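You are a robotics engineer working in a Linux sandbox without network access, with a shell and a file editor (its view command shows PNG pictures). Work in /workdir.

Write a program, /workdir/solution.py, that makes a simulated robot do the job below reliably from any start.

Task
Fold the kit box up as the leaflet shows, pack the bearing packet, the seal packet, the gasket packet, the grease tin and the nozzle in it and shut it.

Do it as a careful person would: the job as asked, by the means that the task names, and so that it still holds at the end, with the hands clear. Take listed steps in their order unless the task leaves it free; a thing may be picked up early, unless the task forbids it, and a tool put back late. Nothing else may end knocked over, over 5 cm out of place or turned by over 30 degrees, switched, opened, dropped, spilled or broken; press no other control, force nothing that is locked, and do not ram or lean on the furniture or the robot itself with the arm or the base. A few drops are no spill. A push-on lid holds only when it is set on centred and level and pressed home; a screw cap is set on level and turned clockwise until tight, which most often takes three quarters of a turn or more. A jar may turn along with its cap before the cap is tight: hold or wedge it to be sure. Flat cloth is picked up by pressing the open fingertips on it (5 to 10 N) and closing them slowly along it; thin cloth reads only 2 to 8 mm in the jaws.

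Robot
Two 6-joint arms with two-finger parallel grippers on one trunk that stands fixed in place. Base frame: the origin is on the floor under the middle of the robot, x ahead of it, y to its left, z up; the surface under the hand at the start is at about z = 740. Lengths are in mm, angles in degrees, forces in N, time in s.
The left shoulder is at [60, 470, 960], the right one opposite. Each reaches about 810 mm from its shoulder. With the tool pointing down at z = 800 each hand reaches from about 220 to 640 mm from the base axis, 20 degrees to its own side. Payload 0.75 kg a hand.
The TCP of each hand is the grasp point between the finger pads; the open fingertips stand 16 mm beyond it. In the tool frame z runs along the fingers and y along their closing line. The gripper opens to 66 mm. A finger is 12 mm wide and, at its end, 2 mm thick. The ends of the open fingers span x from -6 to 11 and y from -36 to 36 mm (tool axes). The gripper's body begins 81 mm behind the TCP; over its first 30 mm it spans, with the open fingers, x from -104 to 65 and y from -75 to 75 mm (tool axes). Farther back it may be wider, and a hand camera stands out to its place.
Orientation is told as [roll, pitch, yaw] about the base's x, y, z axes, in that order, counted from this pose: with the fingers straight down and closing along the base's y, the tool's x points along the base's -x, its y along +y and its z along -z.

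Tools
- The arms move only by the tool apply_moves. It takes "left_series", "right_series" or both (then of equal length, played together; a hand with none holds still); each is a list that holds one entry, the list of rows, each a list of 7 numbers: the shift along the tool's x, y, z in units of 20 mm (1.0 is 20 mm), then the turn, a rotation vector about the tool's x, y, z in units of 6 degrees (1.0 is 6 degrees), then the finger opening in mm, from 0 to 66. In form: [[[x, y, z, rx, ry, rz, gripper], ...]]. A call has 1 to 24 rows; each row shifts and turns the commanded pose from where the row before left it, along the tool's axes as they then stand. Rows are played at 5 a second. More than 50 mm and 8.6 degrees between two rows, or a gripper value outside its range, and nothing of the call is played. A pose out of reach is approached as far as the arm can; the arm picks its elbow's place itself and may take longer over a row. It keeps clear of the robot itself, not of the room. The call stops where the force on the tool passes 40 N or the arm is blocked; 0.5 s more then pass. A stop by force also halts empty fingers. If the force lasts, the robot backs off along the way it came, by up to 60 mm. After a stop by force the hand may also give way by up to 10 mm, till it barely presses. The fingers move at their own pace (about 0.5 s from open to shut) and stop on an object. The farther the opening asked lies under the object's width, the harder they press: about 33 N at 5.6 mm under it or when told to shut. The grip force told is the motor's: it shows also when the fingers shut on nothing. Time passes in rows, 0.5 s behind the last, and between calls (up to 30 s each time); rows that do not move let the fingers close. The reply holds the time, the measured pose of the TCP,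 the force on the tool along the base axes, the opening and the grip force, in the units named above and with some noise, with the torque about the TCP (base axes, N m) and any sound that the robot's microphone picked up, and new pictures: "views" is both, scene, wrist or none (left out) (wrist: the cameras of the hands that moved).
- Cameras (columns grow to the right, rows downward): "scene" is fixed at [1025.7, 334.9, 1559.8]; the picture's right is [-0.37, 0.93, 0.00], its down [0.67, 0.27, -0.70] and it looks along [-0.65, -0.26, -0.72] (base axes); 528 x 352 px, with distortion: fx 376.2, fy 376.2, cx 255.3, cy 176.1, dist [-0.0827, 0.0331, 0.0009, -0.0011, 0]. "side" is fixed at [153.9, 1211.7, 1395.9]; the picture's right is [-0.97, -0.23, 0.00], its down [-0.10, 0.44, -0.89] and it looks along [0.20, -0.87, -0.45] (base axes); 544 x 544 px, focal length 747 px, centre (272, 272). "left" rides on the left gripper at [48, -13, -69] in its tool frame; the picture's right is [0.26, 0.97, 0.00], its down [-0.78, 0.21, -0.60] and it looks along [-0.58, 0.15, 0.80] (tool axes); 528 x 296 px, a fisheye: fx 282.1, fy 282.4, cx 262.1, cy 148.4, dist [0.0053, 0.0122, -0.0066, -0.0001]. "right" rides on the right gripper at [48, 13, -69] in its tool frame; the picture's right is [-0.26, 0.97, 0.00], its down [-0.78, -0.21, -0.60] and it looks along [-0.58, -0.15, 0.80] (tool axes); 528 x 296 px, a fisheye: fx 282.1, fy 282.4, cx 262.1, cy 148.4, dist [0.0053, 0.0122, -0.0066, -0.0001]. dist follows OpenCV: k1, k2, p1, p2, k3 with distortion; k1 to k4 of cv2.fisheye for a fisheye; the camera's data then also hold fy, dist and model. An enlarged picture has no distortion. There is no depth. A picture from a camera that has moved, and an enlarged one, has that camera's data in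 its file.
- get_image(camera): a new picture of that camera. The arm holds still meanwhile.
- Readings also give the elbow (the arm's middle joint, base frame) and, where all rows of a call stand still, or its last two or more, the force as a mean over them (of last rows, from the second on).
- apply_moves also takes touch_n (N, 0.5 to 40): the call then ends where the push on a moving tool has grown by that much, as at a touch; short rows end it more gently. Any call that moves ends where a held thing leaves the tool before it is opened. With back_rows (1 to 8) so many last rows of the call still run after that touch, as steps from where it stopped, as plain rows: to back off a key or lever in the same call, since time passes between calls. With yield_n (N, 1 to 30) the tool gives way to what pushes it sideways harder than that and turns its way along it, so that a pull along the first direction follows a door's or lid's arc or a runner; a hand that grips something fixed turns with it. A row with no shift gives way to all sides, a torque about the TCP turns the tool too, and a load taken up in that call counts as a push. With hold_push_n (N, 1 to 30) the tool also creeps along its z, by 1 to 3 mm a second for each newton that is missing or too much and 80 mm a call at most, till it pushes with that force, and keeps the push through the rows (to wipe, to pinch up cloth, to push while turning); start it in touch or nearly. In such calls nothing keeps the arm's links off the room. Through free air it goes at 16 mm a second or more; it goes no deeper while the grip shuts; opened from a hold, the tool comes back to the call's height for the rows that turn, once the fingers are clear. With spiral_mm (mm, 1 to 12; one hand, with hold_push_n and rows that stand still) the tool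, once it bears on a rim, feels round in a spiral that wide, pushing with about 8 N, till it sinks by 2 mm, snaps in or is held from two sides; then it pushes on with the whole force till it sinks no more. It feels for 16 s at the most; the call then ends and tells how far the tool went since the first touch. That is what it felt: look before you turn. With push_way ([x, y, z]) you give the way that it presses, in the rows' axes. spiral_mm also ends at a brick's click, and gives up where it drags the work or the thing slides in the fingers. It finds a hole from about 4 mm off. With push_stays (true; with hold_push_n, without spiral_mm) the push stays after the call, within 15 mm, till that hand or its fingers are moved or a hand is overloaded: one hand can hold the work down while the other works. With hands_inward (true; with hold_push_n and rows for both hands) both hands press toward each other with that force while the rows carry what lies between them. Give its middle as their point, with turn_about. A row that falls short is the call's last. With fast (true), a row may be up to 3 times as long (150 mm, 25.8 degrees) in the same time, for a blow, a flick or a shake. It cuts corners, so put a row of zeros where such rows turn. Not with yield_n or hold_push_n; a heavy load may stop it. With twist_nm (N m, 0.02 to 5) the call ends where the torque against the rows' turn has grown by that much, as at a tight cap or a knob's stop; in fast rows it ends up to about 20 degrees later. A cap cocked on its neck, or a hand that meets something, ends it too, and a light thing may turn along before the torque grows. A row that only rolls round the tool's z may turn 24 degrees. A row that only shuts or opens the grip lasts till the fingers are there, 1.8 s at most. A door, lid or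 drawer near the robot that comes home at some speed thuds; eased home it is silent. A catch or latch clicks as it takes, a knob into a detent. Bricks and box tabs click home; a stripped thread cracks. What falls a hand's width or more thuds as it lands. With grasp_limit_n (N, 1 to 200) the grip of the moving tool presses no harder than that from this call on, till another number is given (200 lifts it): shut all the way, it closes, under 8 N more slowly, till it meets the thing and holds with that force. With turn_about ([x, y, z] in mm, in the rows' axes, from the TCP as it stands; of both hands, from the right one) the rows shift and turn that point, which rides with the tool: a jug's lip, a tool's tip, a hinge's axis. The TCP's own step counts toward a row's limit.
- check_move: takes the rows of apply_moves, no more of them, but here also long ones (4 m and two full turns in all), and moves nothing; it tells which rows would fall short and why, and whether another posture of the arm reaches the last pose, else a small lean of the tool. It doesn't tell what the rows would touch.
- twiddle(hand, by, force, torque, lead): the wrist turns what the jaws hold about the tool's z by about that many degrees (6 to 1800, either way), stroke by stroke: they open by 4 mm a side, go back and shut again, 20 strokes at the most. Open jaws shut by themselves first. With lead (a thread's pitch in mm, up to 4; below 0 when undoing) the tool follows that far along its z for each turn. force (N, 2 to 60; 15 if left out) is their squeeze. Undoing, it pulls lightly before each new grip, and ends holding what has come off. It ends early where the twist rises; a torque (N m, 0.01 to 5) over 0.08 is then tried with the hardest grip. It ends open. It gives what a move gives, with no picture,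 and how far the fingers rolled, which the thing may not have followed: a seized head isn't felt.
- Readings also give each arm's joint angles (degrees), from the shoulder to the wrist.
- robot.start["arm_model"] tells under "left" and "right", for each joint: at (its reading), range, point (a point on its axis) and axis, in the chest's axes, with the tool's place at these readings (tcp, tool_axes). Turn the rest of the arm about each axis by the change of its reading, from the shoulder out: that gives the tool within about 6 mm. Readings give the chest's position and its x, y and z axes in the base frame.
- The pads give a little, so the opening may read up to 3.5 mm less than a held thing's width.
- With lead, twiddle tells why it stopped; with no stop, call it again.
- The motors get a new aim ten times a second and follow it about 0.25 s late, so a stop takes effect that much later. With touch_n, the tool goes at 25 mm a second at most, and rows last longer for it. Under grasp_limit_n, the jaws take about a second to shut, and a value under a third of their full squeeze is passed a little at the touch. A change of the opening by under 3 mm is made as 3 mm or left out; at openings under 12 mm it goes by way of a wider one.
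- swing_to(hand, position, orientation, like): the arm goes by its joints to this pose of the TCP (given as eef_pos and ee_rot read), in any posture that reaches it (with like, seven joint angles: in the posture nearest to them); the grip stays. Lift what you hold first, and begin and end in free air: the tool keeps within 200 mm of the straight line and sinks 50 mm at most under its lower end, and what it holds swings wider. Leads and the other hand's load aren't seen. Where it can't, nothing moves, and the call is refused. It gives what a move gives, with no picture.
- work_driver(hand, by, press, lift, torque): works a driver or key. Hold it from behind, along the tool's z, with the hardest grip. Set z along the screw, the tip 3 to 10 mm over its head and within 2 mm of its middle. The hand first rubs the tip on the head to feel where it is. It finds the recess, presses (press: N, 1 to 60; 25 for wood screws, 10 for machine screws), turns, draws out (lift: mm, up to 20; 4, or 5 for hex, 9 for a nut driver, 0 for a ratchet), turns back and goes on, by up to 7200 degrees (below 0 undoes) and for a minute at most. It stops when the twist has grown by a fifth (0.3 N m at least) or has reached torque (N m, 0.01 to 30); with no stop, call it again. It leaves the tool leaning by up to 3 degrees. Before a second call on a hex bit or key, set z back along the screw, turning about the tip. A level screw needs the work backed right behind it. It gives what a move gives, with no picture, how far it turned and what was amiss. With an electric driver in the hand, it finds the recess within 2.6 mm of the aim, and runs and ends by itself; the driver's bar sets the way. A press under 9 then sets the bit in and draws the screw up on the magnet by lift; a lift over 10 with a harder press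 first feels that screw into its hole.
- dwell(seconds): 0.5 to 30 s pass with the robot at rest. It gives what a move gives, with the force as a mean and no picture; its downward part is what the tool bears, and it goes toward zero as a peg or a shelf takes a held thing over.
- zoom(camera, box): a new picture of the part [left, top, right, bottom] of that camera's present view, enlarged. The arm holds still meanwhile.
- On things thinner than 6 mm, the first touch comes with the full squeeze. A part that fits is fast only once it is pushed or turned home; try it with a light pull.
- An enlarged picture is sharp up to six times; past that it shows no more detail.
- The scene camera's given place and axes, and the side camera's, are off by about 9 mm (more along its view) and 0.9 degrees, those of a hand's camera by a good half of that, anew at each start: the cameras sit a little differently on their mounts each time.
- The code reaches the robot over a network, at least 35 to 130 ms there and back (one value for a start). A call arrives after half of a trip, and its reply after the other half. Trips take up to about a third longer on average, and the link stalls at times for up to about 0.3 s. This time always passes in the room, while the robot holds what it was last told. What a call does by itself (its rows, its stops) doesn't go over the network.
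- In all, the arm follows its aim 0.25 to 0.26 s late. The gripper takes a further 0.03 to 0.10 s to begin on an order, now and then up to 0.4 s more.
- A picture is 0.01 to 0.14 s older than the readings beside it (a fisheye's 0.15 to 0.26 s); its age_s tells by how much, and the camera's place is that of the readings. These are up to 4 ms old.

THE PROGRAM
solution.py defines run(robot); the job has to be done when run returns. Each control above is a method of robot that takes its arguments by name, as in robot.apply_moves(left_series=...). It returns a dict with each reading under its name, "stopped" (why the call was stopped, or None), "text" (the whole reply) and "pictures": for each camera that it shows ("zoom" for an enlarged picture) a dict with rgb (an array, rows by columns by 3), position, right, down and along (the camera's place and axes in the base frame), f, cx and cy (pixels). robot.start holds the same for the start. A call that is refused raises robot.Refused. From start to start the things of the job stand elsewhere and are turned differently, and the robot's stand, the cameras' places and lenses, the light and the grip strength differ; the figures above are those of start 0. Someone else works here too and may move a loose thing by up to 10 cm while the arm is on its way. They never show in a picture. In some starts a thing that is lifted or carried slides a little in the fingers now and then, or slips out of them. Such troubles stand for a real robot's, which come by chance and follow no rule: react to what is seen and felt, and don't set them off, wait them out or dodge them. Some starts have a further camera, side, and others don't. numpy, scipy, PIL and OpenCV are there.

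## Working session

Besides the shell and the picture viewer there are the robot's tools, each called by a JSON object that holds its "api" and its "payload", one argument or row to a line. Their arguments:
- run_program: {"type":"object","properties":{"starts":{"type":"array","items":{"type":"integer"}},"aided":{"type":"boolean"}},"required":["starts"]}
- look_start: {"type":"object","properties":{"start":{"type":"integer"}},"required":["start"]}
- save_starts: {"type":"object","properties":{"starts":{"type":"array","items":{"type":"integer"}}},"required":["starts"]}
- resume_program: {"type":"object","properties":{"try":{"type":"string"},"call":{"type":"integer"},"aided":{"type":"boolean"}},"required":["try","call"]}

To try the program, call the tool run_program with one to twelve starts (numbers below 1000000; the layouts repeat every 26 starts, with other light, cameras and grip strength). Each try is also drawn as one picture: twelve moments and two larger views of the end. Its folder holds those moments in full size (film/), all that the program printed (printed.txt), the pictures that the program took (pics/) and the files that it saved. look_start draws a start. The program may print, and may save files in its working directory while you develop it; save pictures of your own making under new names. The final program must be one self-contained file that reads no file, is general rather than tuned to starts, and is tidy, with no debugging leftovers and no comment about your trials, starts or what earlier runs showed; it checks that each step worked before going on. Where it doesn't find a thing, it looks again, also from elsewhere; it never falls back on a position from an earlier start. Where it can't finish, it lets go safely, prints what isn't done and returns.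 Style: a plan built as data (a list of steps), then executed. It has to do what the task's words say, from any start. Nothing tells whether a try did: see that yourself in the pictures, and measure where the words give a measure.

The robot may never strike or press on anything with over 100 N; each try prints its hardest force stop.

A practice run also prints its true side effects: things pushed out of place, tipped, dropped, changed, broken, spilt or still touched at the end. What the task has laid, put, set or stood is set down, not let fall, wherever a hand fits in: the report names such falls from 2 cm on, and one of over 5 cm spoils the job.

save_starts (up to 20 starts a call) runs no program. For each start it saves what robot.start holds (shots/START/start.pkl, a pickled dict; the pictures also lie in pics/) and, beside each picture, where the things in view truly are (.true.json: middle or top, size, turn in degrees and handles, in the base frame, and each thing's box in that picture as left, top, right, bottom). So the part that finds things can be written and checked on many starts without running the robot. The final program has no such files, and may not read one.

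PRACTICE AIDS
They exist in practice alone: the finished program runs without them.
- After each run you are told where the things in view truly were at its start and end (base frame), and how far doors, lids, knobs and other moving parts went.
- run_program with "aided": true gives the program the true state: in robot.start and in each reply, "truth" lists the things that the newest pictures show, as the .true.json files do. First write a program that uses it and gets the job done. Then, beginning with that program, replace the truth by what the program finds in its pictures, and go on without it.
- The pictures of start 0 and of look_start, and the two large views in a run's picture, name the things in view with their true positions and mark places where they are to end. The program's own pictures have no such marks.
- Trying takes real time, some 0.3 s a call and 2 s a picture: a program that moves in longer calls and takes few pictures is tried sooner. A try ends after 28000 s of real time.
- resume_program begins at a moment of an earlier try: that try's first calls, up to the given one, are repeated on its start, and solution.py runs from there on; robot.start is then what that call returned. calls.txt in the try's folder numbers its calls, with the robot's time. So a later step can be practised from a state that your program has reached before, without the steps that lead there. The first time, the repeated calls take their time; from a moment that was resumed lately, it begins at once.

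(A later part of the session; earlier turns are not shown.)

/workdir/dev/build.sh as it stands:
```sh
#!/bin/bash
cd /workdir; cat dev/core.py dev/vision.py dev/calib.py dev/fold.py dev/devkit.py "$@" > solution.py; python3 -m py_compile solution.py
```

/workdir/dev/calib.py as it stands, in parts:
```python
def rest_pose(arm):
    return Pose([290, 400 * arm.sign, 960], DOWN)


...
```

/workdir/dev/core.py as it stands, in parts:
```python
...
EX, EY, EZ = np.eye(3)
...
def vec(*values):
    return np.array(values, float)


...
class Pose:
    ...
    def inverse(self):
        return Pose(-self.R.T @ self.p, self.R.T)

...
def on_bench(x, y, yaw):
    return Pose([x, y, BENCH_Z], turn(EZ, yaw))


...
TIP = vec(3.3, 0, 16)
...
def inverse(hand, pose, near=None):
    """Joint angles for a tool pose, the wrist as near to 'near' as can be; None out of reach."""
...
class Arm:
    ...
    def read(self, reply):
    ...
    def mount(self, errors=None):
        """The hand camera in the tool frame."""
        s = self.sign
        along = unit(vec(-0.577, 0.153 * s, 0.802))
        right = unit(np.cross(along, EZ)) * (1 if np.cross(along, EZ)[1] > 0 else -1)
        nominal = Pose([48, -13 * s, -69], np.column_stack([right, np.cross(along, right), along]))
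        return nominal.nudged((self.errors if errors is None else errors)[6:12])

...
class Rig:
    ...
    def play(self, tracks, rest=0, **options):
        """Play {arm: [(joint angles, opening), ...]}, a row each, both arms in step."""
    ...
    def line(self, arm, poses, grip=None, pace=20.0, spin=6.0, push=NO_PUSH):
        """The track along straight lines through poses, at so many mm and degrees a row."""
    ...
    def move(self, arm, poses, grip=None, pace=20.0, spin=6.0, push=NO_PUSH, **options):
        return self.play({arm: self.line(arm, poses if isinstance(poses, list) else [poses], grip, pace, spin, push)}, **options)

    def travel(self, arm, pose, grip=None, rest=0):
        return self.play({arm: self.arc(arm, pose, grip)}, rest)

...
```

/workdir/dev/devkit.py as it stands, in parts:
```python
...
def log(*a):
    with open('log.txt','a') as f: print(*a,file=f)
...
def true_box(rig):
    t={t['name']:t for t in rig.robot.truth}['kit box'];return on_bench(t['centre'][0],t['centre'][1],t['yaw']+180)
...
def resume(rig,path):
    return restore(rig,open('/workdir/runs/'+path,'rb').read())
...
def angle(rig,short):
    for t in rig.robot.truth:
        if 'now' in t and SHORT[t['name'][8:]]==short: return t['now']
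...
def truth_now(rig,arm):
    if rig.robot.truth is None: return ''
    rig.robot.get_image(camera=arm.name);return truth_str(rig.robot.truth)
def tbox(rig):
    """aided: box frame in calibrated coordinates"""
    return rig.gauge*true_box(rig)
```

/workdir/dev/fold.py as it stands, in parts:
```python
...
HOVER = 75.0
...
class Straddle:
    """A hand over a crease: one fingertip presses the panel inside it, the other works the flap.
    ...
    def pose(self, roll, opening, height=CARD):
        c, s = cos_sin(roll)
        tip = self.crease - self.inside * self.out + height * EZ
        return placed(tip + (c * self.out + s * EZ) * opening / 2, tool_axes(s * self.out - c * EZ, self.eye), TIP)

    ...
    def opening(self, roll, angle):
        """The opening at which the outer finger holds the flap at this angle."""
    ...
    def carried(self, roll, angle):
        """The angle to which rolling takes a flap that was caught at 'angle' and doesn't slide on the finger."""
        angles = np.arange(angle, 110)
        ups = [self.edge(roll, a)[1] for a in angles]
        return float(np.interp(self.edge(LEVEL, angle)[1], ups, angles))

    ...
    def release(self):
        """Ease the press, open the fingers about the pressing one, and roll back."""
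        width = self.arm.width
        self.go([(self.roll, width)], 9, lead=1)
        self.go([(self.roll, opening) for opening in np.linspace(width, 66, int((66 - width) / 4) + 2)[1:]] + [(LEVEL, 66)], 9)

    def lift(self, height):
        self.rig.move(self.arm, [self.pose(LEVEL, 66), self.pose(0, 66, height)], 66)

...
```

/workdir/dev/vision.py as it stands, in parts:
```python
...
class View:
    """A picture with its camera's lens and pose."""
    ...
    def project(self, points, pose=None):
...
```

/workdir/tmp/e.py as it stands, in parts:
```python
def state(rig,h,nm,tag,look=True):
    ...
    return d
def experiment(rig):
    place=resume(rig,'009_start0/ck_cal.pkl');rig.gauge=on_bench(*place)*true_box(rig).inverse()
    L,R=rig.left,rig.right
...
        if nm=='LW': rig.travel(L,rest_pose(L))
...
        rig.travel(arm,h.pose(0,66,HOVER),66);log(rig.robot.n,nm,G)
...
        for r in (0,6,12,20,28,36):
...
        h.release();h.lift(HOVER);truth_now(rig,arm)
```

{"api": "resume_program", "payload": {
  "try": "009_start0",
  "call": 31,
  "aided": true
}}

```text
start 0: the program ran to its end; ended at 160 s after 72 calls; force stops 0; side effects: none; picture: runs/025_start0/film.png
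truly, at the start (base frame, mm): kit box middle [395.0, 81.0, 741.0], turned -178.0 degrees; bearing packet middle [542.0, 337.0, 754.0], turned 144.0 degrees; kit box inside top [395.0, 80.0, 743.0], turned -178.0 degrees; seal packet middle [380.0, 363.0, 753.0], turned 2.0 degrees; gasket packet middle [480.0, 474.0, 749.0], turned 61.0 degrees; grease tin middle [295.0, -305.0, 751.0], turned -36.0 degrees; nozzle middle [463.0, -413.0, 755.0], turned -95.0 degrees; kit box back wall middle [398.0, -24.0, 741.0], turned to -0.0 degrees (shut 90.0, open 0.0); kit box right back ear middle [288.0, -26.0, 741.0], turned to 0.0 degrees (shut 90.0, open 0.0); kit box lid middle [401.0, -124.0, 741.0], turned to 0.0 degrees (shut 90.0, open 0.0); kit box right lid wing middle [301.0, -130.0, 741.0], turned to 0.0 degrees (shut 90.0, open 0.0); kit box inner wall middle [391.0, 240.0, 741.0], turned to 0.0 degrees (shut 90.0, open 0.0); kit box right side middle [285.0, 78.0, 741.0], turned to 0.0 degrees (shut 90.0, open 0.0); kit box wall top middle [392.0, 213.0, 741.0], turned to -0.0 degrees (shut 90.0, open 0.0); kit box left back ear middle [508.0, -20.0, 741.0], turned to 0.0 degrees (shut 90.0, open 0.0); kit box front wall middle [392.0, 187.0, 741.0], turned to -0.0 degrees (shut 90.0, open 0.0)
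truly, at the end (base frame, mm): kit box middle [392.0, 80.0, 742.0], turned -179.0 degrees; bearing packet middle [542.0, 337.0, 754.0], turned 144.0 degrees; kit box inside top [392.0, 78.0, 743.0], turned -179.0 degrees; seal packet middle [380.0, 363.0, 753.0], turned 2.0 degrees; gasket packet middle [480.0, 474.0, 749.0], turned 61.0 degrees; grease tin middle [295.0, -305.0, 751.0], turned -36.0 degrees; nozzle middle [463.0, -413.0, 755.0], turned -95.0 degrees; kit box left lid wing middle [495.0, -127.0, 742.0], turned to 0.1 degrees (shut 90.0, open 0.0); kit box lid middle [395.0, -125.0, 741.0], turned to 0.0 degrees (shut 90.0, open 0.0); kit box left back ear middle [503.0, -23.0, 742.0], turned to 0.0 degrees (shut 90.0, open 0.0); kit box lid flap middle [396.0, -221.0, 742.0], turned to 0.0 degrees (shut 90.0, open 0.0); kit box back wall middle [394.0, -25.0, 742.0], turned to -0.0 degrees (shut 90.0, open 0.0); kit box right lid wing middle [295.0, -130.0, 742.0], turned to 0.0 degrees (shut 90.0, open 0.0); kit box left side middle [502.0, 81.0, 742.0], turned to 0.0 degrees (shut 90.0, open 0.0); kit box right back ear middle [284.0, -26.0, 746.0], turned to 0.0 degrees (shut 90.0, open 0.0); kit box inner wall middle [390.0, 238.0, 742.0], turned to -0.0 degrees (shut 90.0, open 0.0)
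truly, parts that move: kit box back wall turns from 90 (shut) to 0 (open) degrees: -0 at the start, -0.1 to -0 on the way, -0 at the end; kit box right back ear turns from 90 (shut) to 0 (open) degrees: 0 at the start, 0 to 0 on the way, 0 at the end; kit box lid turns from 90 (shut) to 0 (open) degrees: 0 at the start, 0 to 0.1 on the way, 0 at the end; kit box right lid wing turns from 90 (shut) to 0 (open) degrees: 0 at the start, 0 to 0 on the way, 0 at the end; kit box inner wall turns from 90 (shut) to 0 (open) degrees: 0 at the start, 0 to 0 on the way, -0 at the end; kit box right side turns from 90 (shut) to 0 (open) degrees: 0 at the start, 0 to 30.3 on the way, 10 at the end; kit box wall top turns from 90 (shut) to 0 (open) degrees: -0 at the start, -0 to -0 on the way, -0 at the end; kit box left back ear turns from 90 (shut) to 0 (open) degrees: 0 at the start, 0 to 0 on the way, 0 at the end
```

```bash
cd /workdir; cat $(ls -d runs/*|tail -1)/log.txt
```

```text
32 LS 12
34 land al 0 A [-12.4   5.6] Brel [6.5 0.1] w 65.9 g 0.1 Fo -8 Fz 3 d 4
35 slid al 0 A [-22.6   5.3] Brel [-3.6  0.1] w 65.9 g 0.0 Fo 9 Fz -1 d 12
36 r-3.6 al 0 A [-23.8   3.2] Brel [-5.3 -0.7] w 65.3 g 0.1 Fo 1 Fz 17 d 21
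37 r-3.3 al 0 A [-23.8   3. ] Brel [-5.4 -0.8] w 65.3 g 0.0 Fo 1 Fz 16 d 24
38 r-3.0 al 0 A [-23.9   3. ] Brel [-5.4 -0.8] w 65.3 g 0.1 Fo 1 Fz 17 d 23
39 r-2.7 al 0 A [-23.9   2.3] Brel [-5.4 -0.7] w 65.3 g 0.1 Fo 2 Fz 16 d 26
40 r-2.4 al 0 A [-23.9   2.3] Brel [-5.4 -0.7] w 65.3 g 0.0 Fo 2 Fz 18 d 21
41 r-2.1 al 0 A [-24.1   2.1] Brel [-4.9 -0.3] w 65.9 g 0.0 Fo 6 Fz 17 d -42
43 catch al 0 A [-24.2   2.1] Brel [-6.  -0.3] w 65.0 g 9.4 Fo -0 Fz 16 d -24
45 r0 al 2.4 A [-24.    2.3] Brel [-6.2  0. ] w 64.6 g 9.7 Fo 4 Fz 17 d -45
47 r6 al 10.9 A [-24.1   2.3] Brel [-6.2  0.8] w 64.3 g 9.8 Fo 5 Fz 15 d -50
49 r12 al 0 A [-23.6   2.5] Brel [-19.7  12.2] w 51.5 g 0.1 Fo 1 Fz 16 d -38
51 r20 al 0 A [-23.8   3. ] Brel [-22.1  19.7] w 51.2 g 0.0 Fo 1 Fz 16 d -28
53 r28 al 0 A [-24.    3.2] Brel [-25.3  26.3] w 50.9 g 0.0 Fo 0 Fz 18 d -21
58 RS 12
60 land al 0 A [-12.7   5.7] Brel [6.4 0.9] w 65.9 g 0.1 Fo 1 Fz 13 d 39
61 slid al 0 A [-14.3   4.7] Brel [4.7 0.3] w 65.9 g 0.2 Fo 9 Fz 12 d 45
62 r-3.6 al 0 A [-14.5   3.3] Brel [ 4.6 -0. ] w 65.9 g 0.1 Fo 6 Fz 27 d 34
63 r-3.3 al 0 A [-14.5   2.7] Brel [ 4.6 -0.1] w 65.9 g 0.1 Fo 5 Fz 26 d 16
64 r-3.0 al 0 A [-14.6   2.7] Brel [ 4.6 -0.1] w 65.9 g 0.0 Fo 7 Fz 26 d 4
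65 r-2.7 al 0 A [-14.6   2.7] Brel [3.9 0.3] w 65.3 g 0.1 Fo 8 Fz 27 d -30
67 catch al 0 A [-14.8   2.7] Brel [1.4 0.3] w 63.0 g 9.8 Fo 6 Fz 27 d -13
69 r0 al 3.4 A [-14.9   2.6] Brel [1.4 0.1] w 63.0 g 10.1 Fo 8 Fz 28 d -29
71 r6 al 11.7 A [-14.9   2.8] Brel [1.1 0.1] w 62.4 g 10.5 Fo 6 Fz 26 d -28
73 r12 al 19.8 A [-15.2   2.8] Brel [ 0.7 -0.1] w 61.8 g 9.4 Fo 9 Fz 28 d -25
75 r20 al 30.3 A [-15.6   2.9] Brel [ 0.1 -0. ] w 60.5 g 10.6 Fo 10 Fz 29 d -18
77 r28 al 10.0 A [-15.9   3.1] Brel [-15.   20.6] w 49.3 g 0.0 Fo 9 Fz 26 d -14
83 LW 12
85 land al 0 A [-21.3   5.4] Brel [5.7 0.4] w 65.9 g 0.1 Fo -7 Fz 5 d 17
86 slid al 0 A [-29.1   6.1] Brel [-2.1  1.1] w 65.9 g 0.0 Fo 9 Fz 0 d 14
87 r-3.6 al 0 A [-29.7   4.2] Brel [-3.2  0.5] w 65.3 g 0.0 Fo 2 Fz 18 d 26
88 r-3.3 al 0 A [-29.8   3.9] Brel [-3.3  0.5] w 65.3 g 0.1 Fo 2 Fz 18 d 26
89 r-3.0 al 0 A [-29.8   3.9] Brel [-3.3  0.5] w 65.3 g 0.1 Fo 1 Fz 18 d 26
90 r-2.7 al 0 A [-30.1   3.4] Brel [-3.3  0.5] w 65.6 g 0.1 Fo 5 Fz 16 d -1
91 r-2.4 al 0 A [-30.1   3.4] Brel [-3.3  0.6] w 65.6 g 0.0 Fo 6 Fz 17 d -22
93 catch al 0.2 A [-30.    3.5] Brel [-3.7  0.6] w 65.0 g 9.6 Fo 6 Fz 16 d -39
95 r0 al 4.0 A [-30.    3.5] Brel [-3.7  0.8] w 65.0 g 9.9 Fo 8 Fz 15 d -43
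97 r6 al 14.1 A [-30.6   3.6] Brel [-4.2  1.8] w 64.3 g 10.3 Fo 9 Fz 14 d -49
99 r12 al 0 A [-30.6   3.6] Brel [-20.9  13. ] w 49.3 g 0.1 Fo 0 Fz 18 d -27
```

```bash
cd /workdir; python3 - <<'E'
s=open('tmp/e.py').read()
s=s[:s.index('def experiment')]+'''def experiment(rig):
    place=resume(rig,'009_start0/ck_cal.pkl');rig.gauge=on_bench(*place)*true_box(rig).inverse()
    L,R=rig.left,rig.right
    for arm,pt,out,eye,w,nm,G,P,inw in ((L,(86.5,45),(1,0),(0,1),46.7,'LS',21,22,0),(L,(-86.5,45),(-1,0),(0,1),46.7,'RS',21,20,0),
                   (R,(82.3,-220),(1,0),(0,-1),38.7,'LW',12,22,7)):
        if nm=='LW': rig.travel(L,rest_pose(L))
        b=tbox(rig);h=Straddle(rig,arm,b(vec(*pt,0)),b.R@vec(*out,0),b.R@vec(*eye,0),w);h.inside=62-w
        rig.travel(arm,h.pose(0,66,HOVER),66);log(rig.robot.n,nm,G)
        rig.move(arm,h.pose(-2.6,66,12));h.go([(-2.6,66)],0);h.go([(-2.6,66)],P);state(rig,h,nm,'land',0)
        def go(r,inw,**kw):
            o=h.opening(r,h.carried(r,0));h.go([(r,o)],P,lead=o-46,inward=inw,**kw)
        go(-2.7,0,rest=5,grasp_limit_n=9);state(rig,h,nm,'catch')
        go(-2.2,inw,rest=2,grasp_limit_n=G);state(rig,h,nm,'more')
        for r in (0,6,12,20,28,36):
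            go(r,inw);state(rig,h,nm,f'r{r}')
            if rig.reply[arm.name+'_gripper_force']<3: break
        h.release();h.lift(HOVER);truth_now(rig,arm)
'''
open('tmp/e.py','w').write(s)
E
dev/build.sh tmp/e.py
```

```text
(no output)
```

{"api": "resume_program", "payload": {
  "try": "009_start0",
  "call": 31,
  "aided": true
}}

```text
start 0: the program ran to its end; ended at 134 s after 59 calls; force stops 0; side effects: none; picture: runs/026_start0/film.png
truly, at the start (base frame, mm): kit box middle [395.0, 81.0, 741.0], turned -178.0 degrees; bearing packet middle [542.0, 337.0, 754.0], turned 144.0 degrees; kit box inside top [395.0, 80.0, 743.0], turned -178.0 degrees; seal packet middle [380.0, 363.0, 753.0], turned 2.0 degrees; gasket packet middle [480.0, 474.0, 749.0], turned 61.0 degrees; grease tin middle [295.0, -305.0, 751.0], turned -36.0 degrees; nozzle middle [463.0, -413.0, 755.0], turned -95.0 degrees; kit box back wall middle [398.0, -24.0, 741.0], turned to -0.0 degrees (shut 90.0, open 0.0); kit box right back ear middle [288.0, -26.0, 741.0], turned to 0.0 degrees (shut 90.0, open 0.0); kit box lid middle [401.0, -124.0, 741.0], turned to 0.0 degrees (shut 90.0, open 0.0); kit box right lid wing middle [301.0, -130.0, 741.0], turned to 0.0 degrees (shut 90.0, open 0.0); kit box inner wall middle [391.0, 240.0, 741.0], turned to 0.0 degrees (shut 90.0, open 0.0); kit box right side middle [285.0, 78.0, 741.0], turned to 0.0 degrees (shut 90.0, open 0.0); kit box wall top middle [392.0, 213.0, 741.0], turned to -0.0 degrees (shut 90.0, open 0.0); kit box left back ear middle [508.0, -20.0, 741.0], turned to 0.0 degrees (shut 90.0, open 0.0); kit box front wall middle [392.0, 187.0, 741.0], turned to -0.0 degrees (shut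 90.0, open 0.0)
truly, at the end (base frame, mm): kit box middle [374.0, 81.0, 742.0], turned -177.0 degrees; bearing packet middle [542.0, 337.0, 754.0], turned 144.0 degrees; kit box inside top [374.0, 79.0, 743.0], turned -177.0 degrees; seal packet middle [380.0, 363.0, 753.0], turned 2.0 degrees; gasket packet middle [480.0, 474.0, 749.0], turned 61.0 degrees; grease tin middle [295.0, -305.0, 751.0], turned -36.0 degrees; nozzle middle [463.0, -413.0, 755.0], turned -95.0 degrees; kit box left lid wing middle [484.0, -122.0, 746.0], turned to 13.1 degrees (shut 90.0, open 0.0); kit box lid middle [384.0, -124.0, 741.0], turned to 0.0 degrees (shut 90.0, open 0.0); kit box left back ear middle [489.0, -18.0, 742.0], turned to 0.0 degrees (shut 90.0, open 0.0); kit box lid flap middle [389.0, -220.0, 742.0], turned to 0.1 degrees (shut 90.0, open 0.0); kit box back wall middle [379.0, -24.0, 742.0], turned to -0.0 degrees (shut 90.0, open 0.0); kit box right lid wing middle [285.0, -133.0, 742.0], turned to 0.0 degrees (shut 90.0, open 0.0); kit box left side middle [484.0, 86.0, 742.0], turned to 0.8 degrees (shut 90.0, open 0.0); kit box right back ear middle [270.0, -29.0, 744.0], turned to 0.2 degrees (shut 90.0, open 0.0); kit box inner wall middle [366.0, 239.0, 742.0], turned to -0.0 degrees (shut 90.0, open 0.0)
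truly, parts that move: kit box back wall turns from 90 (shut) to 0 (open) degrees: -0 at the start, -0.1 to -0 on the way, -0 at the end; kit box right back ear turns from 90 (shut) to 0 (open) degrees: 0 at the start, 0 to 0.2 on the way, 0.2 at the end; kit box lid turns from 90 (shut) to 0 (open) degrees: 0 at the start, 0 to 0 on the way, 0 at the end; kit box right lid wing turns from 90 (shut) to 0 (open) degrees: 0 at the start, 0 to 0 on the way, 0 at the end; kit box inner wall turns from 90 (shut) to 0 (open) degrees: 0 at the start, 0 to 0 on the way, -0 at the end; kit box right side turns from 90 (shut) to 0 (open) degrees: 0 at the start, 0 to 19.4 on the way, 5.4 at the end; kit box wall top turns from 90 (shut) to 0 (open) degrees: -0 at the start, -0 to -0 on the way, -0 at the end; kit box left back ear turns from 90 (shut) to 0 (open) degrees: 0 at the start, 0 to 0 on the way, 0 at the end
```

```bash
cd /workdir; cat $(ls -d runs/*|tail -1)/log.txt
```

```text
32 LS 21
35 land al 0 A [-12.7   2.2] Brel [ 6.5 -0.6] w 65.9 g 0.0 Fo 6 Fz 22 d -42
37 catch al 0 A [-12.3   2.2] Brel [-0.9 -0.4] w 58.2 g 6.1 Fo 3 Fz 13 d -14
39 more al 1.0 A [-7.1  2.3] Brel [-5.3  0.1] w 48.6 g 9.5 Fo 7 Fz 14 d -26
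41 r0 al 3.1 A [-7.2  2.5] Brel [-5.3  0.4] w 48.6 g 9.7 Fo 9 Fz 14 d -34
43 r6 al 0.8 A [-8.2  2.4] Brel [-10.2   6.1] w 44.8 g 0.1 Fo 8 Fz 14 d -26
48 RS 21
51 land al 0 A [-15.3   3.8] Brel [3.5 0.7] w 65.6 g 0.2 Fo 0 Fz 29 d 38
53 catch al 0.2 A [-10.8   2.7] Brel [3.2 0. ] w 60.8 g 7.6 Fo 8 Fz 27 d -28
55 more al 1.1 A [-11.    2.8] Brel [ 3.  -0.1] w 60.8 g 19.6 Fo 7 Fz 26 d -29
57 r0 al 3.8 A [-11.1   2.8] Brel [ 2.7 -0.2] w 60.5 g 18.8 Fo 8 Fz 26 d -31
59 r6 al 11.7 A [-11.3   2.8] Brel [ 2.5 -0.7] w 60.2 g 17.1 Fo 8 Fz 28 d -29
61 r12 al 19.4 A [-11.5   2.8] Brel [ 1.9 -1.1] w 59.5 g 18.1 Fo 8 Fz 27 d -29
63 r20 al 5.4 A [-9.9  3.1] Brel [-13.3  14.8] w 44.5 g 0.0 Fo 5 Fz 24 d -16
69 LW 12
72 land al 0 A [-21.2   3. ] Brel [5.6 0.3] w 65.6 g 0.0 Fo -1 Fz 21 d -29
74 catch al 0.4 A [-22.3   3.5] Brel [0.  0.6] w 61.1 g 5.7 Fo 7 Fz 13 d -33
76 more al 0 A [-29.2   3.6] Brel [-10.9   0.8] w 57.0 g 9.4 Fo 11 Fz 16 d -3
78 r0 al 1.8 A [-32.9   3.5] Brel [-15.6   1.1] w 56.0 g 10.1 Fo 11 Fz 17 d -30
80 r6 al 10.2 A [-34.9   3.7] Brel [-17.3   4. ] w 55.7 g 10.3 Fo 10 Fz 17 d -37
82 r12 al 19.0 A [-35.    3.7] Brel [-16.8   6.6] w 55.0 g 10.1 Fo 9 Fz 19 d -34
84 r20 al 31.1 A [-35.2   3.7] Brel [-15.2   9.9] w 53.8 g 10.0 Fo 6 Fz 20 d -23
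86 r28 al 13.1 A [-34.2   4. ] Brel [-28.6  22.2] w 44.2 g 0.0 Fo 0 Fz 22 d -20
```

```bash
cd /workdir; python3 - <<'E'
s=open('tmp/e.py').read()
s=s[:s.index('def experiment')]+'''def tipzoom(rig,h,name):
    arm=h.arm;P=arm.pose();tip=max([P(TIP+s*EY*arm.width/2) for s in(-1,1)],key=lambda p:p@h.out)
    v=View(rig.robot.start['pictures'][arm.name] if arm.name in rig.robot.start['pictures'] else rig.lens[arm.name],P*arm.mount());u=v.project(np.array([tip]))[0]
    r=rig.robot.zoom(camera=arm.name,box=[int(u[0]-45),int(u[1]-35),int(u[0]+45),int(u[1]+25)])
    cv2.imwrite(f'z_{name}.png',r['pictures']['zoom']['rgb'][...,::-1])
def experiment(rig):
    place=resume(rig,'009_start0/ck_cal.pkl');rig.gauge=on_bench(*place)*true_box(rig).inverse()
    L,R=rig.left,rig.right;rig.lens={'left':rig.robot.get_image(camera='left')['pictures']['left']}
    for arm,pt,out,eye,w,nm,G,P,inw in ((L,(86.5,45),(1,0),(0,1),46.7,'LS',10,25,0),(L,(-86.5,45),(-1,0),(0,1),46.7,'RS',10,20,0)):
        b=tbox(rig);h=Straddle(rig,arm,b(vec(*pt,0)),b.R@vec(*out,0),b.R@vec(*eye,0),w);h.inside=62-w
        rig.travel(arm,h.pose(0,66,HOVER),66);log(rig.robot.n,nm,G)
        rig.move(arm,h.pose(-2.6,66,12));h.go([(-2.6,66)],0);h.go([(-2.6,66)],P);state(rig,h,nm,'land',0);tipzoom(rig,h,nm+'0')
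        def go(r,inw,**kw):
            o=h.opening(r,h.carried(r,0));h.go([(r,o)],P,lead=o-46,inward=inw,**kw)
        go(-2.7,0,rest=5,grasp_limit_n=G);state(rig,h,nm,'catch');tipzoom(rig,h,nm+'1')
        for k,r in enumerate((-1,0,1,2,3,4,5,6,7,8,10,12,14,16,18,20,22,24,26,28)):
            go(r,inw);state(rig,h,nm,f'r{r}');tipzoom(rig,h,nm+'r%02d'%(r+1))
            if rig.reply[arm.name+'_gripper_force']<3: break
        h.release();h.lift(HOVER);truth_now(rig,arm)
'''
open('tmp/e.py','w').write(s)
E
dev/build.sh tmp/e.py
```

```text
(no output)
```

{"api": "resume_program", "payload": {
  "try": "009_start0",
  "call": 31,
  "aided": true
}}

```text
start 0: the program ran to its end; ended at 127 s after 112 calls; force stops 0; side effects: none; picture: runs/027_start0/film.png
truly, at the start (base frame, mm): kit box middle [395.0, 81.0, 741.0], turned -178.0 degrees; bearing packet middle [542.0, 337.0, 754.0], turned 144.0 degrees; kit box inside top [395.0, 80.0, 743.0], turned -178.0 degrees; seal packet middle [380.0, 363.0, 753.0], turned 2.0 degrees; gasket packet middle [480.0, 474.0, 749.0], turned 61.0 degrees; grease tin middle [295.0, -305.0, 751.0], turned -36.0 degrees; nozzle middle [463.0, -413.0, 755.0], turned -95.0 degrees; kit box back wall middle [398.0, -24.0, 741.0], turned to -0.0 degrees (shut 90.0, open 0.0); kit box right back ear middle [288.0, -26.0, 741.0], turned to 0.0 degrees (shut 90.0, open 0.0); kit box lid middle [401.0, -124.0, 741.0], turned to 0.0 degrees (shut 90.0, open 0.0); kit box right lid wing middle [301.0, -130.0, 741.0], turned to 0.0 degrees (shut 90.0, open 0.0); kit box inner wall middle [391.0, 240.0, 741.0], turned to 0.0 degrees (shut 90.0, open 0.0); kit box right side middle [285.0, 78.0, 741.0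], turned to 0.0 degrees (shut 90.0, open 0.0); kit box wall top middle [392.0, 213.0, 741.0], turned to -0.0 degrees (shut 90.0, open 0.0); kit box left back ear middle [508.0, -20.0, 741.0], turned to 0.0 degrees (shut 90.0, open 0.0); kit box front wall middle [392.0, 187.0, 741.0], turned to -0.0 degrees (shut 90.0, open 0.0)
truly, at the end (base frame, mm): kit box middle [393.0, 81.0, 742.0], turned -177.0 degrees; bearing packet middle [542.0, 337.0, 754.0], turned 144.0 degrees; kit box inside top [393.0, 79.0, 743.0], turned -177.0 degrees; seal packet middle [380.0, 363.0, 753.0], turned 2.0 degrees; gasket packet middle [480.0, 474.0, 749.0], turned 61.0 degrees; grease tin middle [295.0, -305.0, 751.0], turned -36.0 degrees; nozzle middle [463.0, -413.0, 755.0], turned -95.0 degrees; kit box right side middle [284.0, 75.0, 749.0], turned to 17.4 degrees (shut 90.0, open 0.0); kit box right front ear middle [279.0, 183.0, 749.0], turned to 0.0 degrees (shut 90.0, open 0.0); kit box front wall middle [388.0, 186.0, 742.0], turned to 0.0 degrees (shut 90.0, open 0.0); kit box wall top middle [386.0, 213.0, 742.0], turned to -0.0 degrees (shut 90.0, open 0.0); kit box right back ear middle [290.0, -29.0, 749.0], turned to 0.0 degrees (shut 90.0, open 0.0); kit box inner wall middle [385.0, 239.0, 742.0], turned to -0.0 degrees (shut 90.0, open 0.0); kit box back wall middle [398.0, -24.0, 741.0], turned to -0.0 degrees (shut 90.0, open 0.0); kit box left side middle [503.0, 87.0, 742.0], turned to 0.0 degrees (shut 90.0, open 0.0); kit box left front ear middle [497.0, 194.0, 742.0], turned to 0.0 degrees (shut 90.0, open 0.0)
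truly, parts that move: kit box back wall turns from 90 (shut) to 0 (open) degrees: -0 at the start, -0 to -0 on the way, -0 at the end; kit box right back ear turns from 90 (shut) to 0 (open) degrees: 0 at the start, 0 to 0 on the way, 0 at the end; kit box lid turns from 90 (shut) to 0 (open) degrees: 0 at the start, 0 to 0 on the way, 0 at the end; kit box right lid wing turns from 90 (shut) to 0 (open) degrees: 0 at the start, 0 to 0 on the way, 0 at the end; kit box inner wall turns from 90 (shut) to 0 (open) degrees: 0 at the start, 0 to 0 on the way, -0 at the end; kit box right side turns from 90 (shut) to 0 (open) degrees: 0 at the start, 0 to 40 on the way, 17.4 at the end; kit box wall top turns from 90 (shut) to 0 (open) degrees: -0 at the start, -0 to -0 on the way, -0 at the end; kit box left back ear turns from 90 (shut) to 0 (open) degrees: 0 at the start, 0 to 0 on the way, 0 at the end
```

```bash
cd /workdir; cat $(ls -d runs/*|tail -1)/log.txt; ls $(ls -d runs/*|tail -1) | tr '\n' ' '; cat tmp/mont.py
```

```text
33 LS 10
36 land al 0 A [-12.9   2. ] Brel [ 6.2 -0.8] w 65.9 g 0.0 Fo -2 Fz 25 d -25
39 catch al 0 A [-12.1   2.1] Brel [ 0.  -0.4] w 58.9 g 9.3 Fo 4 Fz 16 d -11
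42 r-1 al 2.1 A [-11.9   2.1] Brel [ 0.3 -0.4] w 58.9 g 9.5 Fo 9 Fz 17 d -40
45 r0 al 3.3 A [-12.1   2.4] Brel [ 0.1 -0.4] w 58.9 g 8.9 Fo 10 Fz 16 d -38
48 r1 al 4.2 A [-12.7   2.1] Brel [-1.2 -0.2] w 58.2 g 9.9 Fo 9 Fz 16 d -39
51 r2 al 5.7 A [-13.    2.3] Brel [-1.5 -0. ] w 58.2 g 9.5 Fo 9 Fz 15 d -41
54 r3 al 6.6 A [-13.1   2.2] Brel [-1.5 -0. ] w 58.2 g 9.1 Fo 9 Fz 15 d -41
57 r4 al 7.4 A [-13.2   2.3] Brel [-1.6  0.1] w 58.2 g 8.8 Fo 8 Fz 16 d -40
60 r5 al 9.2 A [-13.3   2.2] Brel [-1.7 -0. ] w 58.2 g 8.5 Fo 10 Fz 16 d -43
63 r6 al 10.1 A [-13.5   2.2] Brel [-1.9  0.1] w 58.2 g 8.9 Fo 9 Fz 16 d -42
66 r7 al 0 A [-13.5   2.4] Brel [-12.8   7.7] w 47.7 g 0.1 Fo -0 Fz 18 d -19
72 RS 10
75 land al 0 A [-14.1   3.3] Brel [5.1 0.5] w 65.9 g 0.1 Fo -2 Fz 31 d 30
78 catch al 0.2 A [-12.4   2.7] Brel [2.9 0.1] w 62.1 g 8.8 Fo 7 Fz 29 d -22
81 r-1 al 2.8 A [-12.5   2.8] Brel [ 2.9 -0.2] w 62.1 g 8.5 Fo 7 Fz 26 d -32
84 r0 al 3.9 A [-12.5   2.8] Brel [ 2.9 -0.2] w 62.1 g 8.9 Fo 7 Fz 26 d -31
87 r1 al 5.5 A [-12.6   2.7] Brel [ 2.5 -0.6] w 61.8 g 9.1 Fo 6 Fz 26 d -31
90 r2 al 6.5 A [-12.6   2.7] Brel [ 2.6 -0.4] w 61.8 g 8.2 Fo 7 Fz 26 d -32
93 r3 al 7.8 A [-12.6   2.6] Brel [ 2.6 -0.6] w 61.8 g 7.8 Fo 7 Fz 26 d -31
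96 r4 al 9.2 A [-12.7   3. ] Brel [ 2.5 -0.4] w 61.8 g 7.8 Fo 7 Fz 25 d -35
99 r5 al 10.5 A [-12.6   2.9] Brel [ 2.3 -0.4] w 61.4 g 9.6 Fo 6 Fz 26 d -32
102 r6 al 11.5 A [-12.6   2.8] Brel [ 2.4 -0.5] w 61.4 g 9.1 Fo 6 Fz 25 d -33
105 r7 al 12.9 A [-13.    2.6] Brel [ 1.9 -0.8] w 61.4 g 9.2 Fo 7 Fz 25 d -34
108 r8 al 14.1 A [-13.1   2.8] Brel [ 2.  -0.6] w 61.4 g 8.4 Fo 8 Fz 27 d -33
111 r10 al 17.0 A [-13.    2.9] Brel [ 1.9 -0.7] w 61.1 g 7.6 Fo 8 Fz 28 d -33
114 r12 al 19.6 A [-13.    2.7] Brel [ 1.7 -1. ] w 60.8 g 9.3 Fo 8 Fz 28 d -29
117 r14 al 22.3 A [-13.    2.9] Brel [ 1.7 -1. ] w 60.5 g 8.5 Fo 9 Fz 28 d -30
120 r16 al 24.7 A [-13.3   2.8] Brel [ 1.3 -1. ] w 60.2 g 8.0 Fo 9 Fz 29 d -28
123 r18 al 27.4 A [-13.1   2.9] Brel [ 1.3 -0.9] w 59.8 g 8.8 Fo 10 Fz 29 d -25
126 r20 al 29.8 A [-13.5   3. ] Brel [ 1.  -0.8] w 59.5 g 7.9 Fo 10 Fz 28 d -26
129 r22 al 32.2 A [-13.5   2.9] Brel [ 0.9 -1. ] w 59.2 g 8.6 Fo 9 Fz 30 d -21
132 r24 al 34.8 A [-13.6   2.8] Brel [ 0.6 -1. ] w 58.9 g 7.3 Fo 10 Fz 30 d -21
135 r26 al 37.1 A [-13.6   3.1] Brel [ 0.8 -0.8] w 58.6 g 8.1 Fo 10 Fz 30 d -18
138 r28 al 40.0 A [-13.9   3. ] Brel [ 0.5 -0.8] w 58.2 g 9.3 Fo 11 Fz 31 d -15
calls.pkl calls.txt film film.png log.txt pics printed.txt shots.pkl solution.py z_LS0.png z_LS1.png z_LSr00.png z_LSr01.png z_LSr02.png z_LSr03.png z_LSr04.png z_LSr05.png z_LSr06.png z_LSr07.png z_LSr08.png z_RS0.png z_RS1.png z_RSr00.png z_RSr01.png z_RSr02.png z_RSr03.png z_RSr04.png z_RSr05.png z_RSr06.png z_RSr07.png z_RSr08.png z_RSr09.png z_RSr11.png z_RSr13.png z_RSr15.png z_RSr17.png z_RSr19.png z_RSr21.png z_RSr23.png z_RSr25.png z_RSr27.png z_RSr29.png import sys,cv2,numpy as np
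out=sys.argv[1]; nc=int(sys.argv[2]); sc=float(sys.argv[3]); fs=sys.argv[4:]
ims=[]
for f in fs:
    im=cv2.imread(f)
    if sc<0: im=im[::-1,::-1].copy()
    im=cv2.resize(im,None,fx=abs(sc),fy=abs(sc),interpolation=cv2.INTER_AREA if abs(sc)<1 else cv2.INTER_CUBIC)
    cv2.putText(im,f.split('/')[-1][:-4],(3,12),0,0.45,(0,255,255),1)
    ims.append(im)
H=max(i.shape[0] for i in ims);W=max(i.shape[1] for i in ims)
nr=(len(ims)+nc-1)//nc
M=np.zeros((nr*H,nc*W,3),np.uint8)
for k,im in enumerate(ims):
    M[k//nc*H:k//nc*H+im.shape[0],k%nc*W:k%nc*W+im.shape[1]]=im
cv2.imwrite(out,M)
```

```bash
cd /workdir/runs/027_start0; python3 ../../tmp/mont.py ../../tmp/m.png 3 0.75 z_LS0.png z_LS1.png z_LSr03.png z_LSr05.png z_LSr07.png z_LSr08.png z_RS1.png z_RSr07.png z_RSr29.png; python3 -c "
import cv2;print(cv2.imread('z_LS0.png').shape)"
```

```text
(528, 528, 3)
```

View /workdir/tmp/m.png

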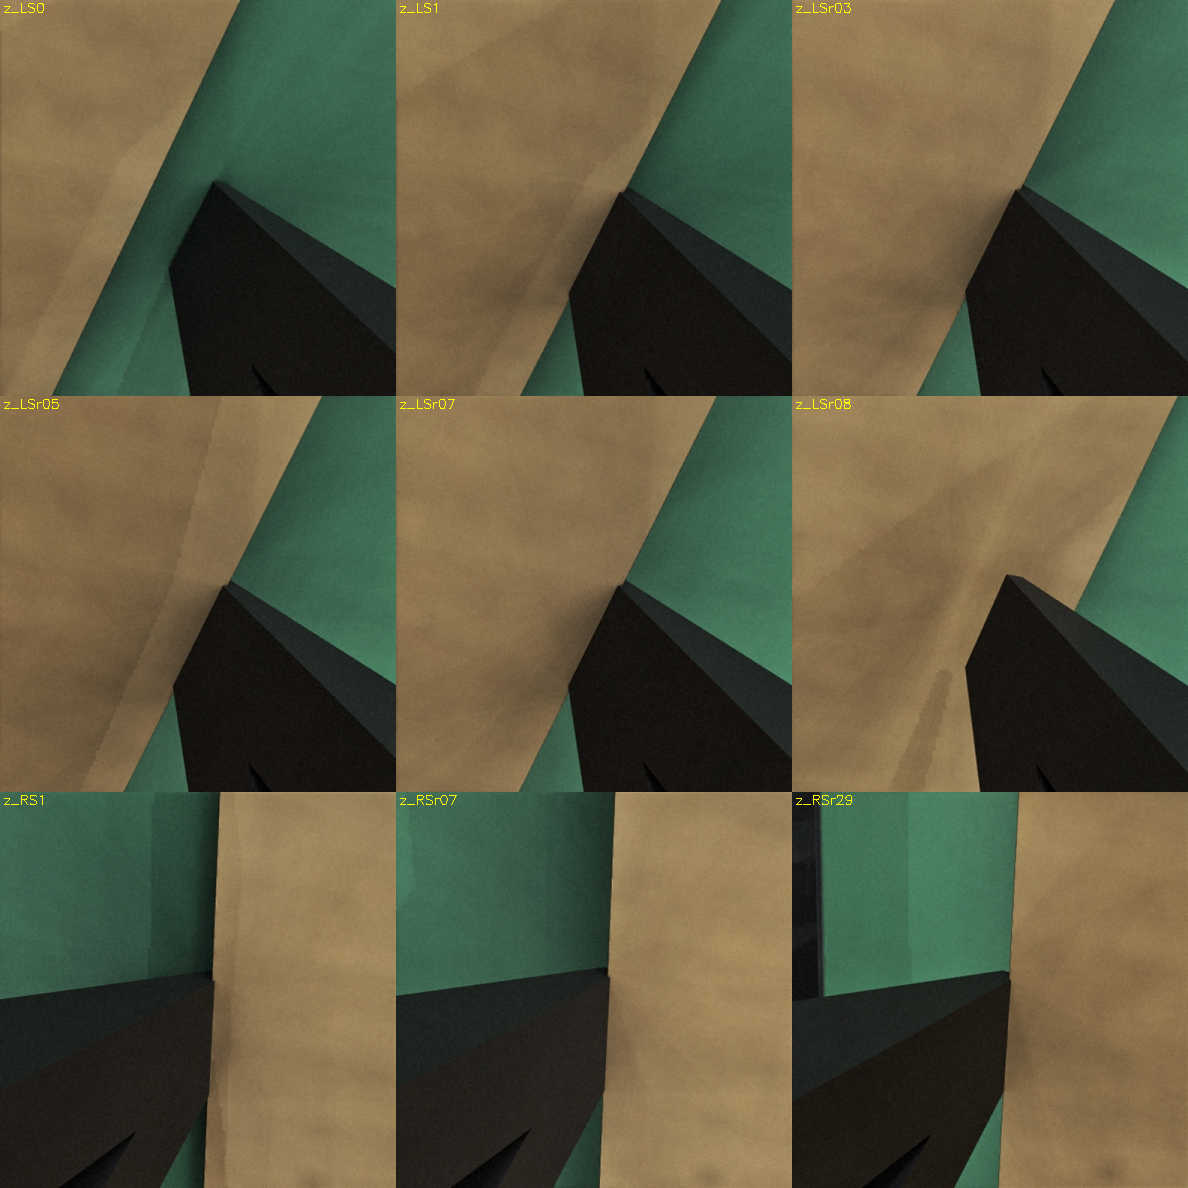

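```bash
cd /workdir; cat > tmp/e.py <<'E'
def experiment(rig):
    place=resume(rig,'009_start0/ck_cal.pkl');rig.gauge=on_bench(*place)*true_box(rig).inverse()
    L,R=rig.left,rig.right;arm=L
    for G,P,inw,step in ((9,32,0,1.5),(13,32,0,1.5),(17,32,0,1.5),(13,32,3,1.5),(9,32,6,1.5),(13,32,6,1.5),(13,32,3,4),(17,32,3,4),(13,24,0,1.5),(9,24,3,1.5),(5,24,0,1.5),(5,24,4,1.5)):
      for s,nm in ((1,'LS'),(-1,'RS')):
        p=P if s>0 else 20;w=46.7
        b=tbox(rig);h=Straddle(rig,arm,b(vec(86.5*s,45,0)),b.R@vec(s,0,0),b.R@EY,w);h.inside=62-w
        rig.travel(arm,h.pose(0,66,30),66)
        rig.move(arm,h.pose(-2.6,66,10));h.go([(-2.6,66)],0);h.go([(-2.6,66)],p)
        def go(rs,inw,**kw):
            st=[(r,h.opening(r,h.carried(r,0))) for r in rs];h.roll=rs[-1]
            tr=rig.line(arm,[h.pose(*x) for x in st],46,pace=8,spin=4.5,push=-p*EZ-inw*h.out);rig.play({arm:tr},**kw)
        go([-2.7],0,rest=5,grasp_limit_n=G);w0=arm.width
        go(np.linspace(-2.7,9,int(11.7/step)+2),inw);g=rig.reply['left_gripper_force'];w1=arm.width;F=arm.force
        truth_now(rig,arm);al=angle(rig,nm)
        h.release();h.lift(30);truth_now(rig,arm)
        log(nm,'G',G,'P',p,'in',inw,'st',step,'| w',w0,w1,'g',g,'Fo %.0f Fz %.0f'%(F@h.out,F[2]),'al',al,'rest',angle(rig,nm),'moved in %.0f'%((b.p-tbox(rig).p)@h.out))
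E
dev/build.sh tmp/e.py
```

```text
(no output)
```

{"api": "resume_program", "payload": {
  "try": "009_start0",
  "call": 31,
  "aided": true
}}

```text
start 0: the program ran to its end; ended at 454 s after 264 calls; force stops 0; side effects: none; picture: runs/028_start0/film.png
truly, at the start (base frame, mm): kit box middle [395.0, 81.0, 741.0], turned -178.0 degrees; bearing packet middle [542.0, 337.0, 754.0], turned 144.0 degrees; kit box inside top [395.0, 80.0, 743.0], turned -178.0 degrees; seal packet middle [380.0, 363.0, 753.0], turned 2.0 degrees; gasket packet middle [480.0, 474.0, 749.0], turned 61.0 degrees; grease tin middle [295.0, -305.0, 751.0], turned -36.0 degrees; nozzle middle [463.0, -413.0, 755.0], turned -95.0 degrees; kit box back wall middle [398.0, -24.0, 741.0], turned to -0.0 degrees (shut 90.0, open 0.0); kit box right back ear middle [288.0, -26.0, 741.0], turned to 0.0 degrees (shut 90.0, open 0.0); kit box lid middle [401.0, -124.0, 741.0], turned to 0.0 degrees (shut 90.0, open 0.0); kit box right lid wing middle [301.0, -130.0, 741.0], turned to 0.0 degrees (shut 90.0, open 0.0); kit box inner wall middle [391.0, 240.0, 741.0], turned to 0.0 degrees (shut 90.0, open 0.0); kit box right side middle [285.0, 78.0, 741.0], turned to 0.0 degrees (shut 90.0, open 0.0); kit box wall top middle [392.0, 213.0, 741.0], turned to -0.0 degrees (shut 90.0, open 0.0); kit box left back ear middle [508.0, -20.0, 741.0], turned to 0.0 degrees (shut 90.0, open 0.0); kit box front wall middle [392.0, 187.0, 741.0], turned to -0.0 degrees (shut 90.0, open 0.0)
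truly, at the end (base frame, mm): kit box middle [331.0, 64.0, 742.0], turned -172.0 degrees; bearing packet middle [542.0, 337.0, 754.0], turned 144.0 degrees; kit box inside top [331.0, 62.0, 743.0], turned -172.0 degrees; seal packet middle [380.0, 363.0, 753.0], turned 2.0 degrees; gasket packet middle [480.0, 474.0, 749.0], turned 61.0 degrees; grease tin middle [295.0, -305.0, 751.0], turned -36.0 degrees; nozzle middle [463.0, -413.0, 755.0], turned -95.0 degrees; kit box right side middle [222.0, 48.0, 743.0], turned to 4.7 degrees (shut 90.0, open 0.0); kit box right front ear middle [206.0, 154.0, 743.0], turned to -0.0 degrees (shut 90.0, open 0.0); kit box front wall middle [316.0, 168.0, 742.0], turned to 0.0 degrees (shut 90.0, open 0.0); kit box right back ear middle [237.0, -56.0, 743.0], turned to 0.1 degrees (shut 90.0, open 0.0); kit box wall top middle [312.0, 195.0, 742.0], turned to -0.0 degrees (shut 90.0, open 0.0); kit box back wall middle [346.0, -40.0, 741.0], turned to -0.0 degrees (shut 90.0, open 0.0); kit box inner wall middle [308.0, 221.0, 742.0], turned to 0.0 degrees (shut 90.0, open 0.0); kit box left side middle [440.0, 80.0, 742.0], turned to 0.9 degrees (shut 90.0, open 0.0); kit box left front ear middle [424.0, 186.0, 742.0], turned to 0.0 degrees (shut 90.0, open 0.0)
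truly, parts that move: kit box back wall turns from 90 (shut) to 0 (open) degrees: -0 at the start, -0 to -0 on the way, -0 at the end; kit box right back ear turns from 90 (shut) to 0 (open) degrees: 0 at the start, 0 to 0.1 on the way, 0.1 at the end; kit box lid turns from 90 (shut) to 0 (open) degrees: 0 at the start, 0 to 0 on the way, 0 at the end; kit box right lid wing turns from 90 (shut) to 0 (open) degrees: 0 at the start, 0 to 0 on the way, 0 at the end; kit box inner wall turns from 90 (shut) to 0 (open) degrees: 0 at the start, 0 to 0 on the way, 0 at the end; kit box right side turns from 90 (shut) to 0 (open) degrees: 0 at the start, 0 to 19.7 on the way, 4.7 at the end; kit box wall top turns from 90 (shut) to 0 (open) degrees: -0 at the start, -0 to -0 on the way, -0 at the end; kit box left back ear turns from 90 (shut) to 0 (open) degrees: 0 at the start, 0 to 0.1 on the way, 0.1 at the end
```

```bash
cd /workdir; cat $(ls -d runs/*|tail -1)/log.txt
```

```text
LS G 9 P 32 in 0 st 1.5 | w 58.2 57.0 g 9.4 Fo 11 Fz 22 al 13.0 rest 0.0 moved in 5
RS G 9 P 20 in 0 st 1.5 | w 62.1 61.1 g 9.3 Fo 7 Fz 30 al 16.0 rest 1.6 moved in 2
LS G 13 P 32 in 0 st 1.5 | w 56.6 55.0 g 13.0 Fo 12 Fz 22 al 12.4 rest 0.0 moved in 5
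RS G 13 P 20 in 0 st 1.5 | w 59.5 58.9 g 11.8 Fo 9 Fz 28 al 17.4 rest 3.1 moved in 1
LS G 17 P 32 in 0 st 1.5 | w 56.6 45.1 g 0.0 Fo 8 Fz 22 al 0.2 rest 0.2 moved in 6
RS G 17 P 20 in 0 st 1.5 | w 61.4 60.5 g 15.4 Fo 6 Fz 27 al 18.9 rest 4.7 moved in -0
LS G 13 P 32 in 3 st 1.5 | w 56.6 45.4 g 0.0 Fo 9 Fz 25 al 0.0 rest 0.0 moved in 7
   !! 111 left hand out of reach, approached as far as the arm can: row 1 (row 1: the arm would meet the robot's body; short by 6.0 mm and 0
   !! 112 left hand out of reach, approached as far as the arm can: row 2 (row 2: the arm would meet the robot's body; short by 3.0 mm and 0
RS G 13 P 20 in 3 st 1.5 | w 45.8 45.8 g 0.1 Fo 3 Fz 2 al 4.7 rest 4.7 moved in 18
LS G 9 P 32 in 6 st 1.5 | w 47.4 45.8 g 0.0 Fo 9 Fz 9 al 0.9 rest 0.9 moved in 28
   !! 134 left hand out of reach, approached as far as the arm can: row 6 (row 6: the arm would meet the robot's body; short by 4.0 mm and 0
RS G 9 P 20 in 6 st 1.5 | w 48.0 45.1 g 0.1 Fo 3 Fz 1 al 4.7 rest 4.7 moved in 0
LS G 13 P 32 in 6 st 1.5 | w 47.4 46.4 g 0.0 Fo 7 Fz 4 al 0.9 rest 0.9 moved in 35
   !! 153 left hand out of reach, approached as far as the arm can: row 8 (row 8: the arm would meet the robot's body; short by 4.0 mm and 0
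   !! 154 left hand out of reach, approached as far as the arm can: row 1 (row 1: the arm would meet the robot's body; short by 20.0 mm and 
   !! 155 left hand out of reach, approached as far as the arm can: row 1 (row 1: the arm would meet the robot's body; short by 7.0 mm and 0
   !! 156 left hand out of reach, approached as far as the arm can: row 1 (row 1: the arm would meet the robot's body; short by 4.0 mm and 0
RS G 13 P 20 in 6 st 1.5 | w 45.8 45.8 g 0.1 Fo 3 Fz 0 al 4.7 rest 4.7 moved in 0
LS G 13 P 32 in 3 st 4 | w 46.1 46.1 g 0.0 Fo 4 Fz -3 al 0.9 rest 0.9 moved in 0
RS G 13 P 20 in 3 st 4 | w 46.1 46.1 g 0.2 Fo 2 Fz 1 al 4.7 rest 4.7 moved in 0
LS G 17 P 32 in 3 st 4 | w 46.1 46.1 g 0.0 Fo 4 Fz -3 al 0.9 rest 0.9 moved in 0
RS G 17 P 20 in 3 st 4 | w 45.4 45.4 g 0.1 Fo 3 Fz 1 al 4.7 rest 4.7 moved in 0
LS G 13 P 24 in 0 st 1.5 | w 45.8 45.8 g 0.0 Fo 6 Fz -2 al 0.9 rest 0.9 moved in 0
RS G 13 P 20 in 0 st 1.5 | w 45.8 45.8 g 0.1 Fo 3 Fz 0 al 4.7 rest 4.7 moved in 0
LS G 9 P 24 in 3 st 1.5 | w 48.0 44.8 g 0.1 Fo 4 Fz -3 al 0.9 rest 0.9 moved in 0
RS G 9 P 20 in 3 st 1.5 | w 45.1 45.1 g 0.0 Fo 3 Fz 1 al 4.7 rest 4.7 moved in 0
LS G 5 P 24 in 0 st 1.5 | w 45.1 45.1 g 0.0 Fo 5 Fz -3 al 0.9 rest 0.9 moved in 0
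RS G 5 P 20 in 0 st 1.5 | w 45.1 45.1 g 0.2 Fo 3 Fz 1 al 4.7 rest 4.7 moved in 0
LS G 5 P 24 in 4 st 1.5 | w 45.1 45.1 g 0.1 Fo 5 Fz -2 al 0.9 rest 0.9 moved in 0
RS G 5 P 20 in 4 st 1.5 | w 45.1 45.1 g 0.0 Fo 3 Fz 1 al 4.7 rest 4.7 moved in 0
```

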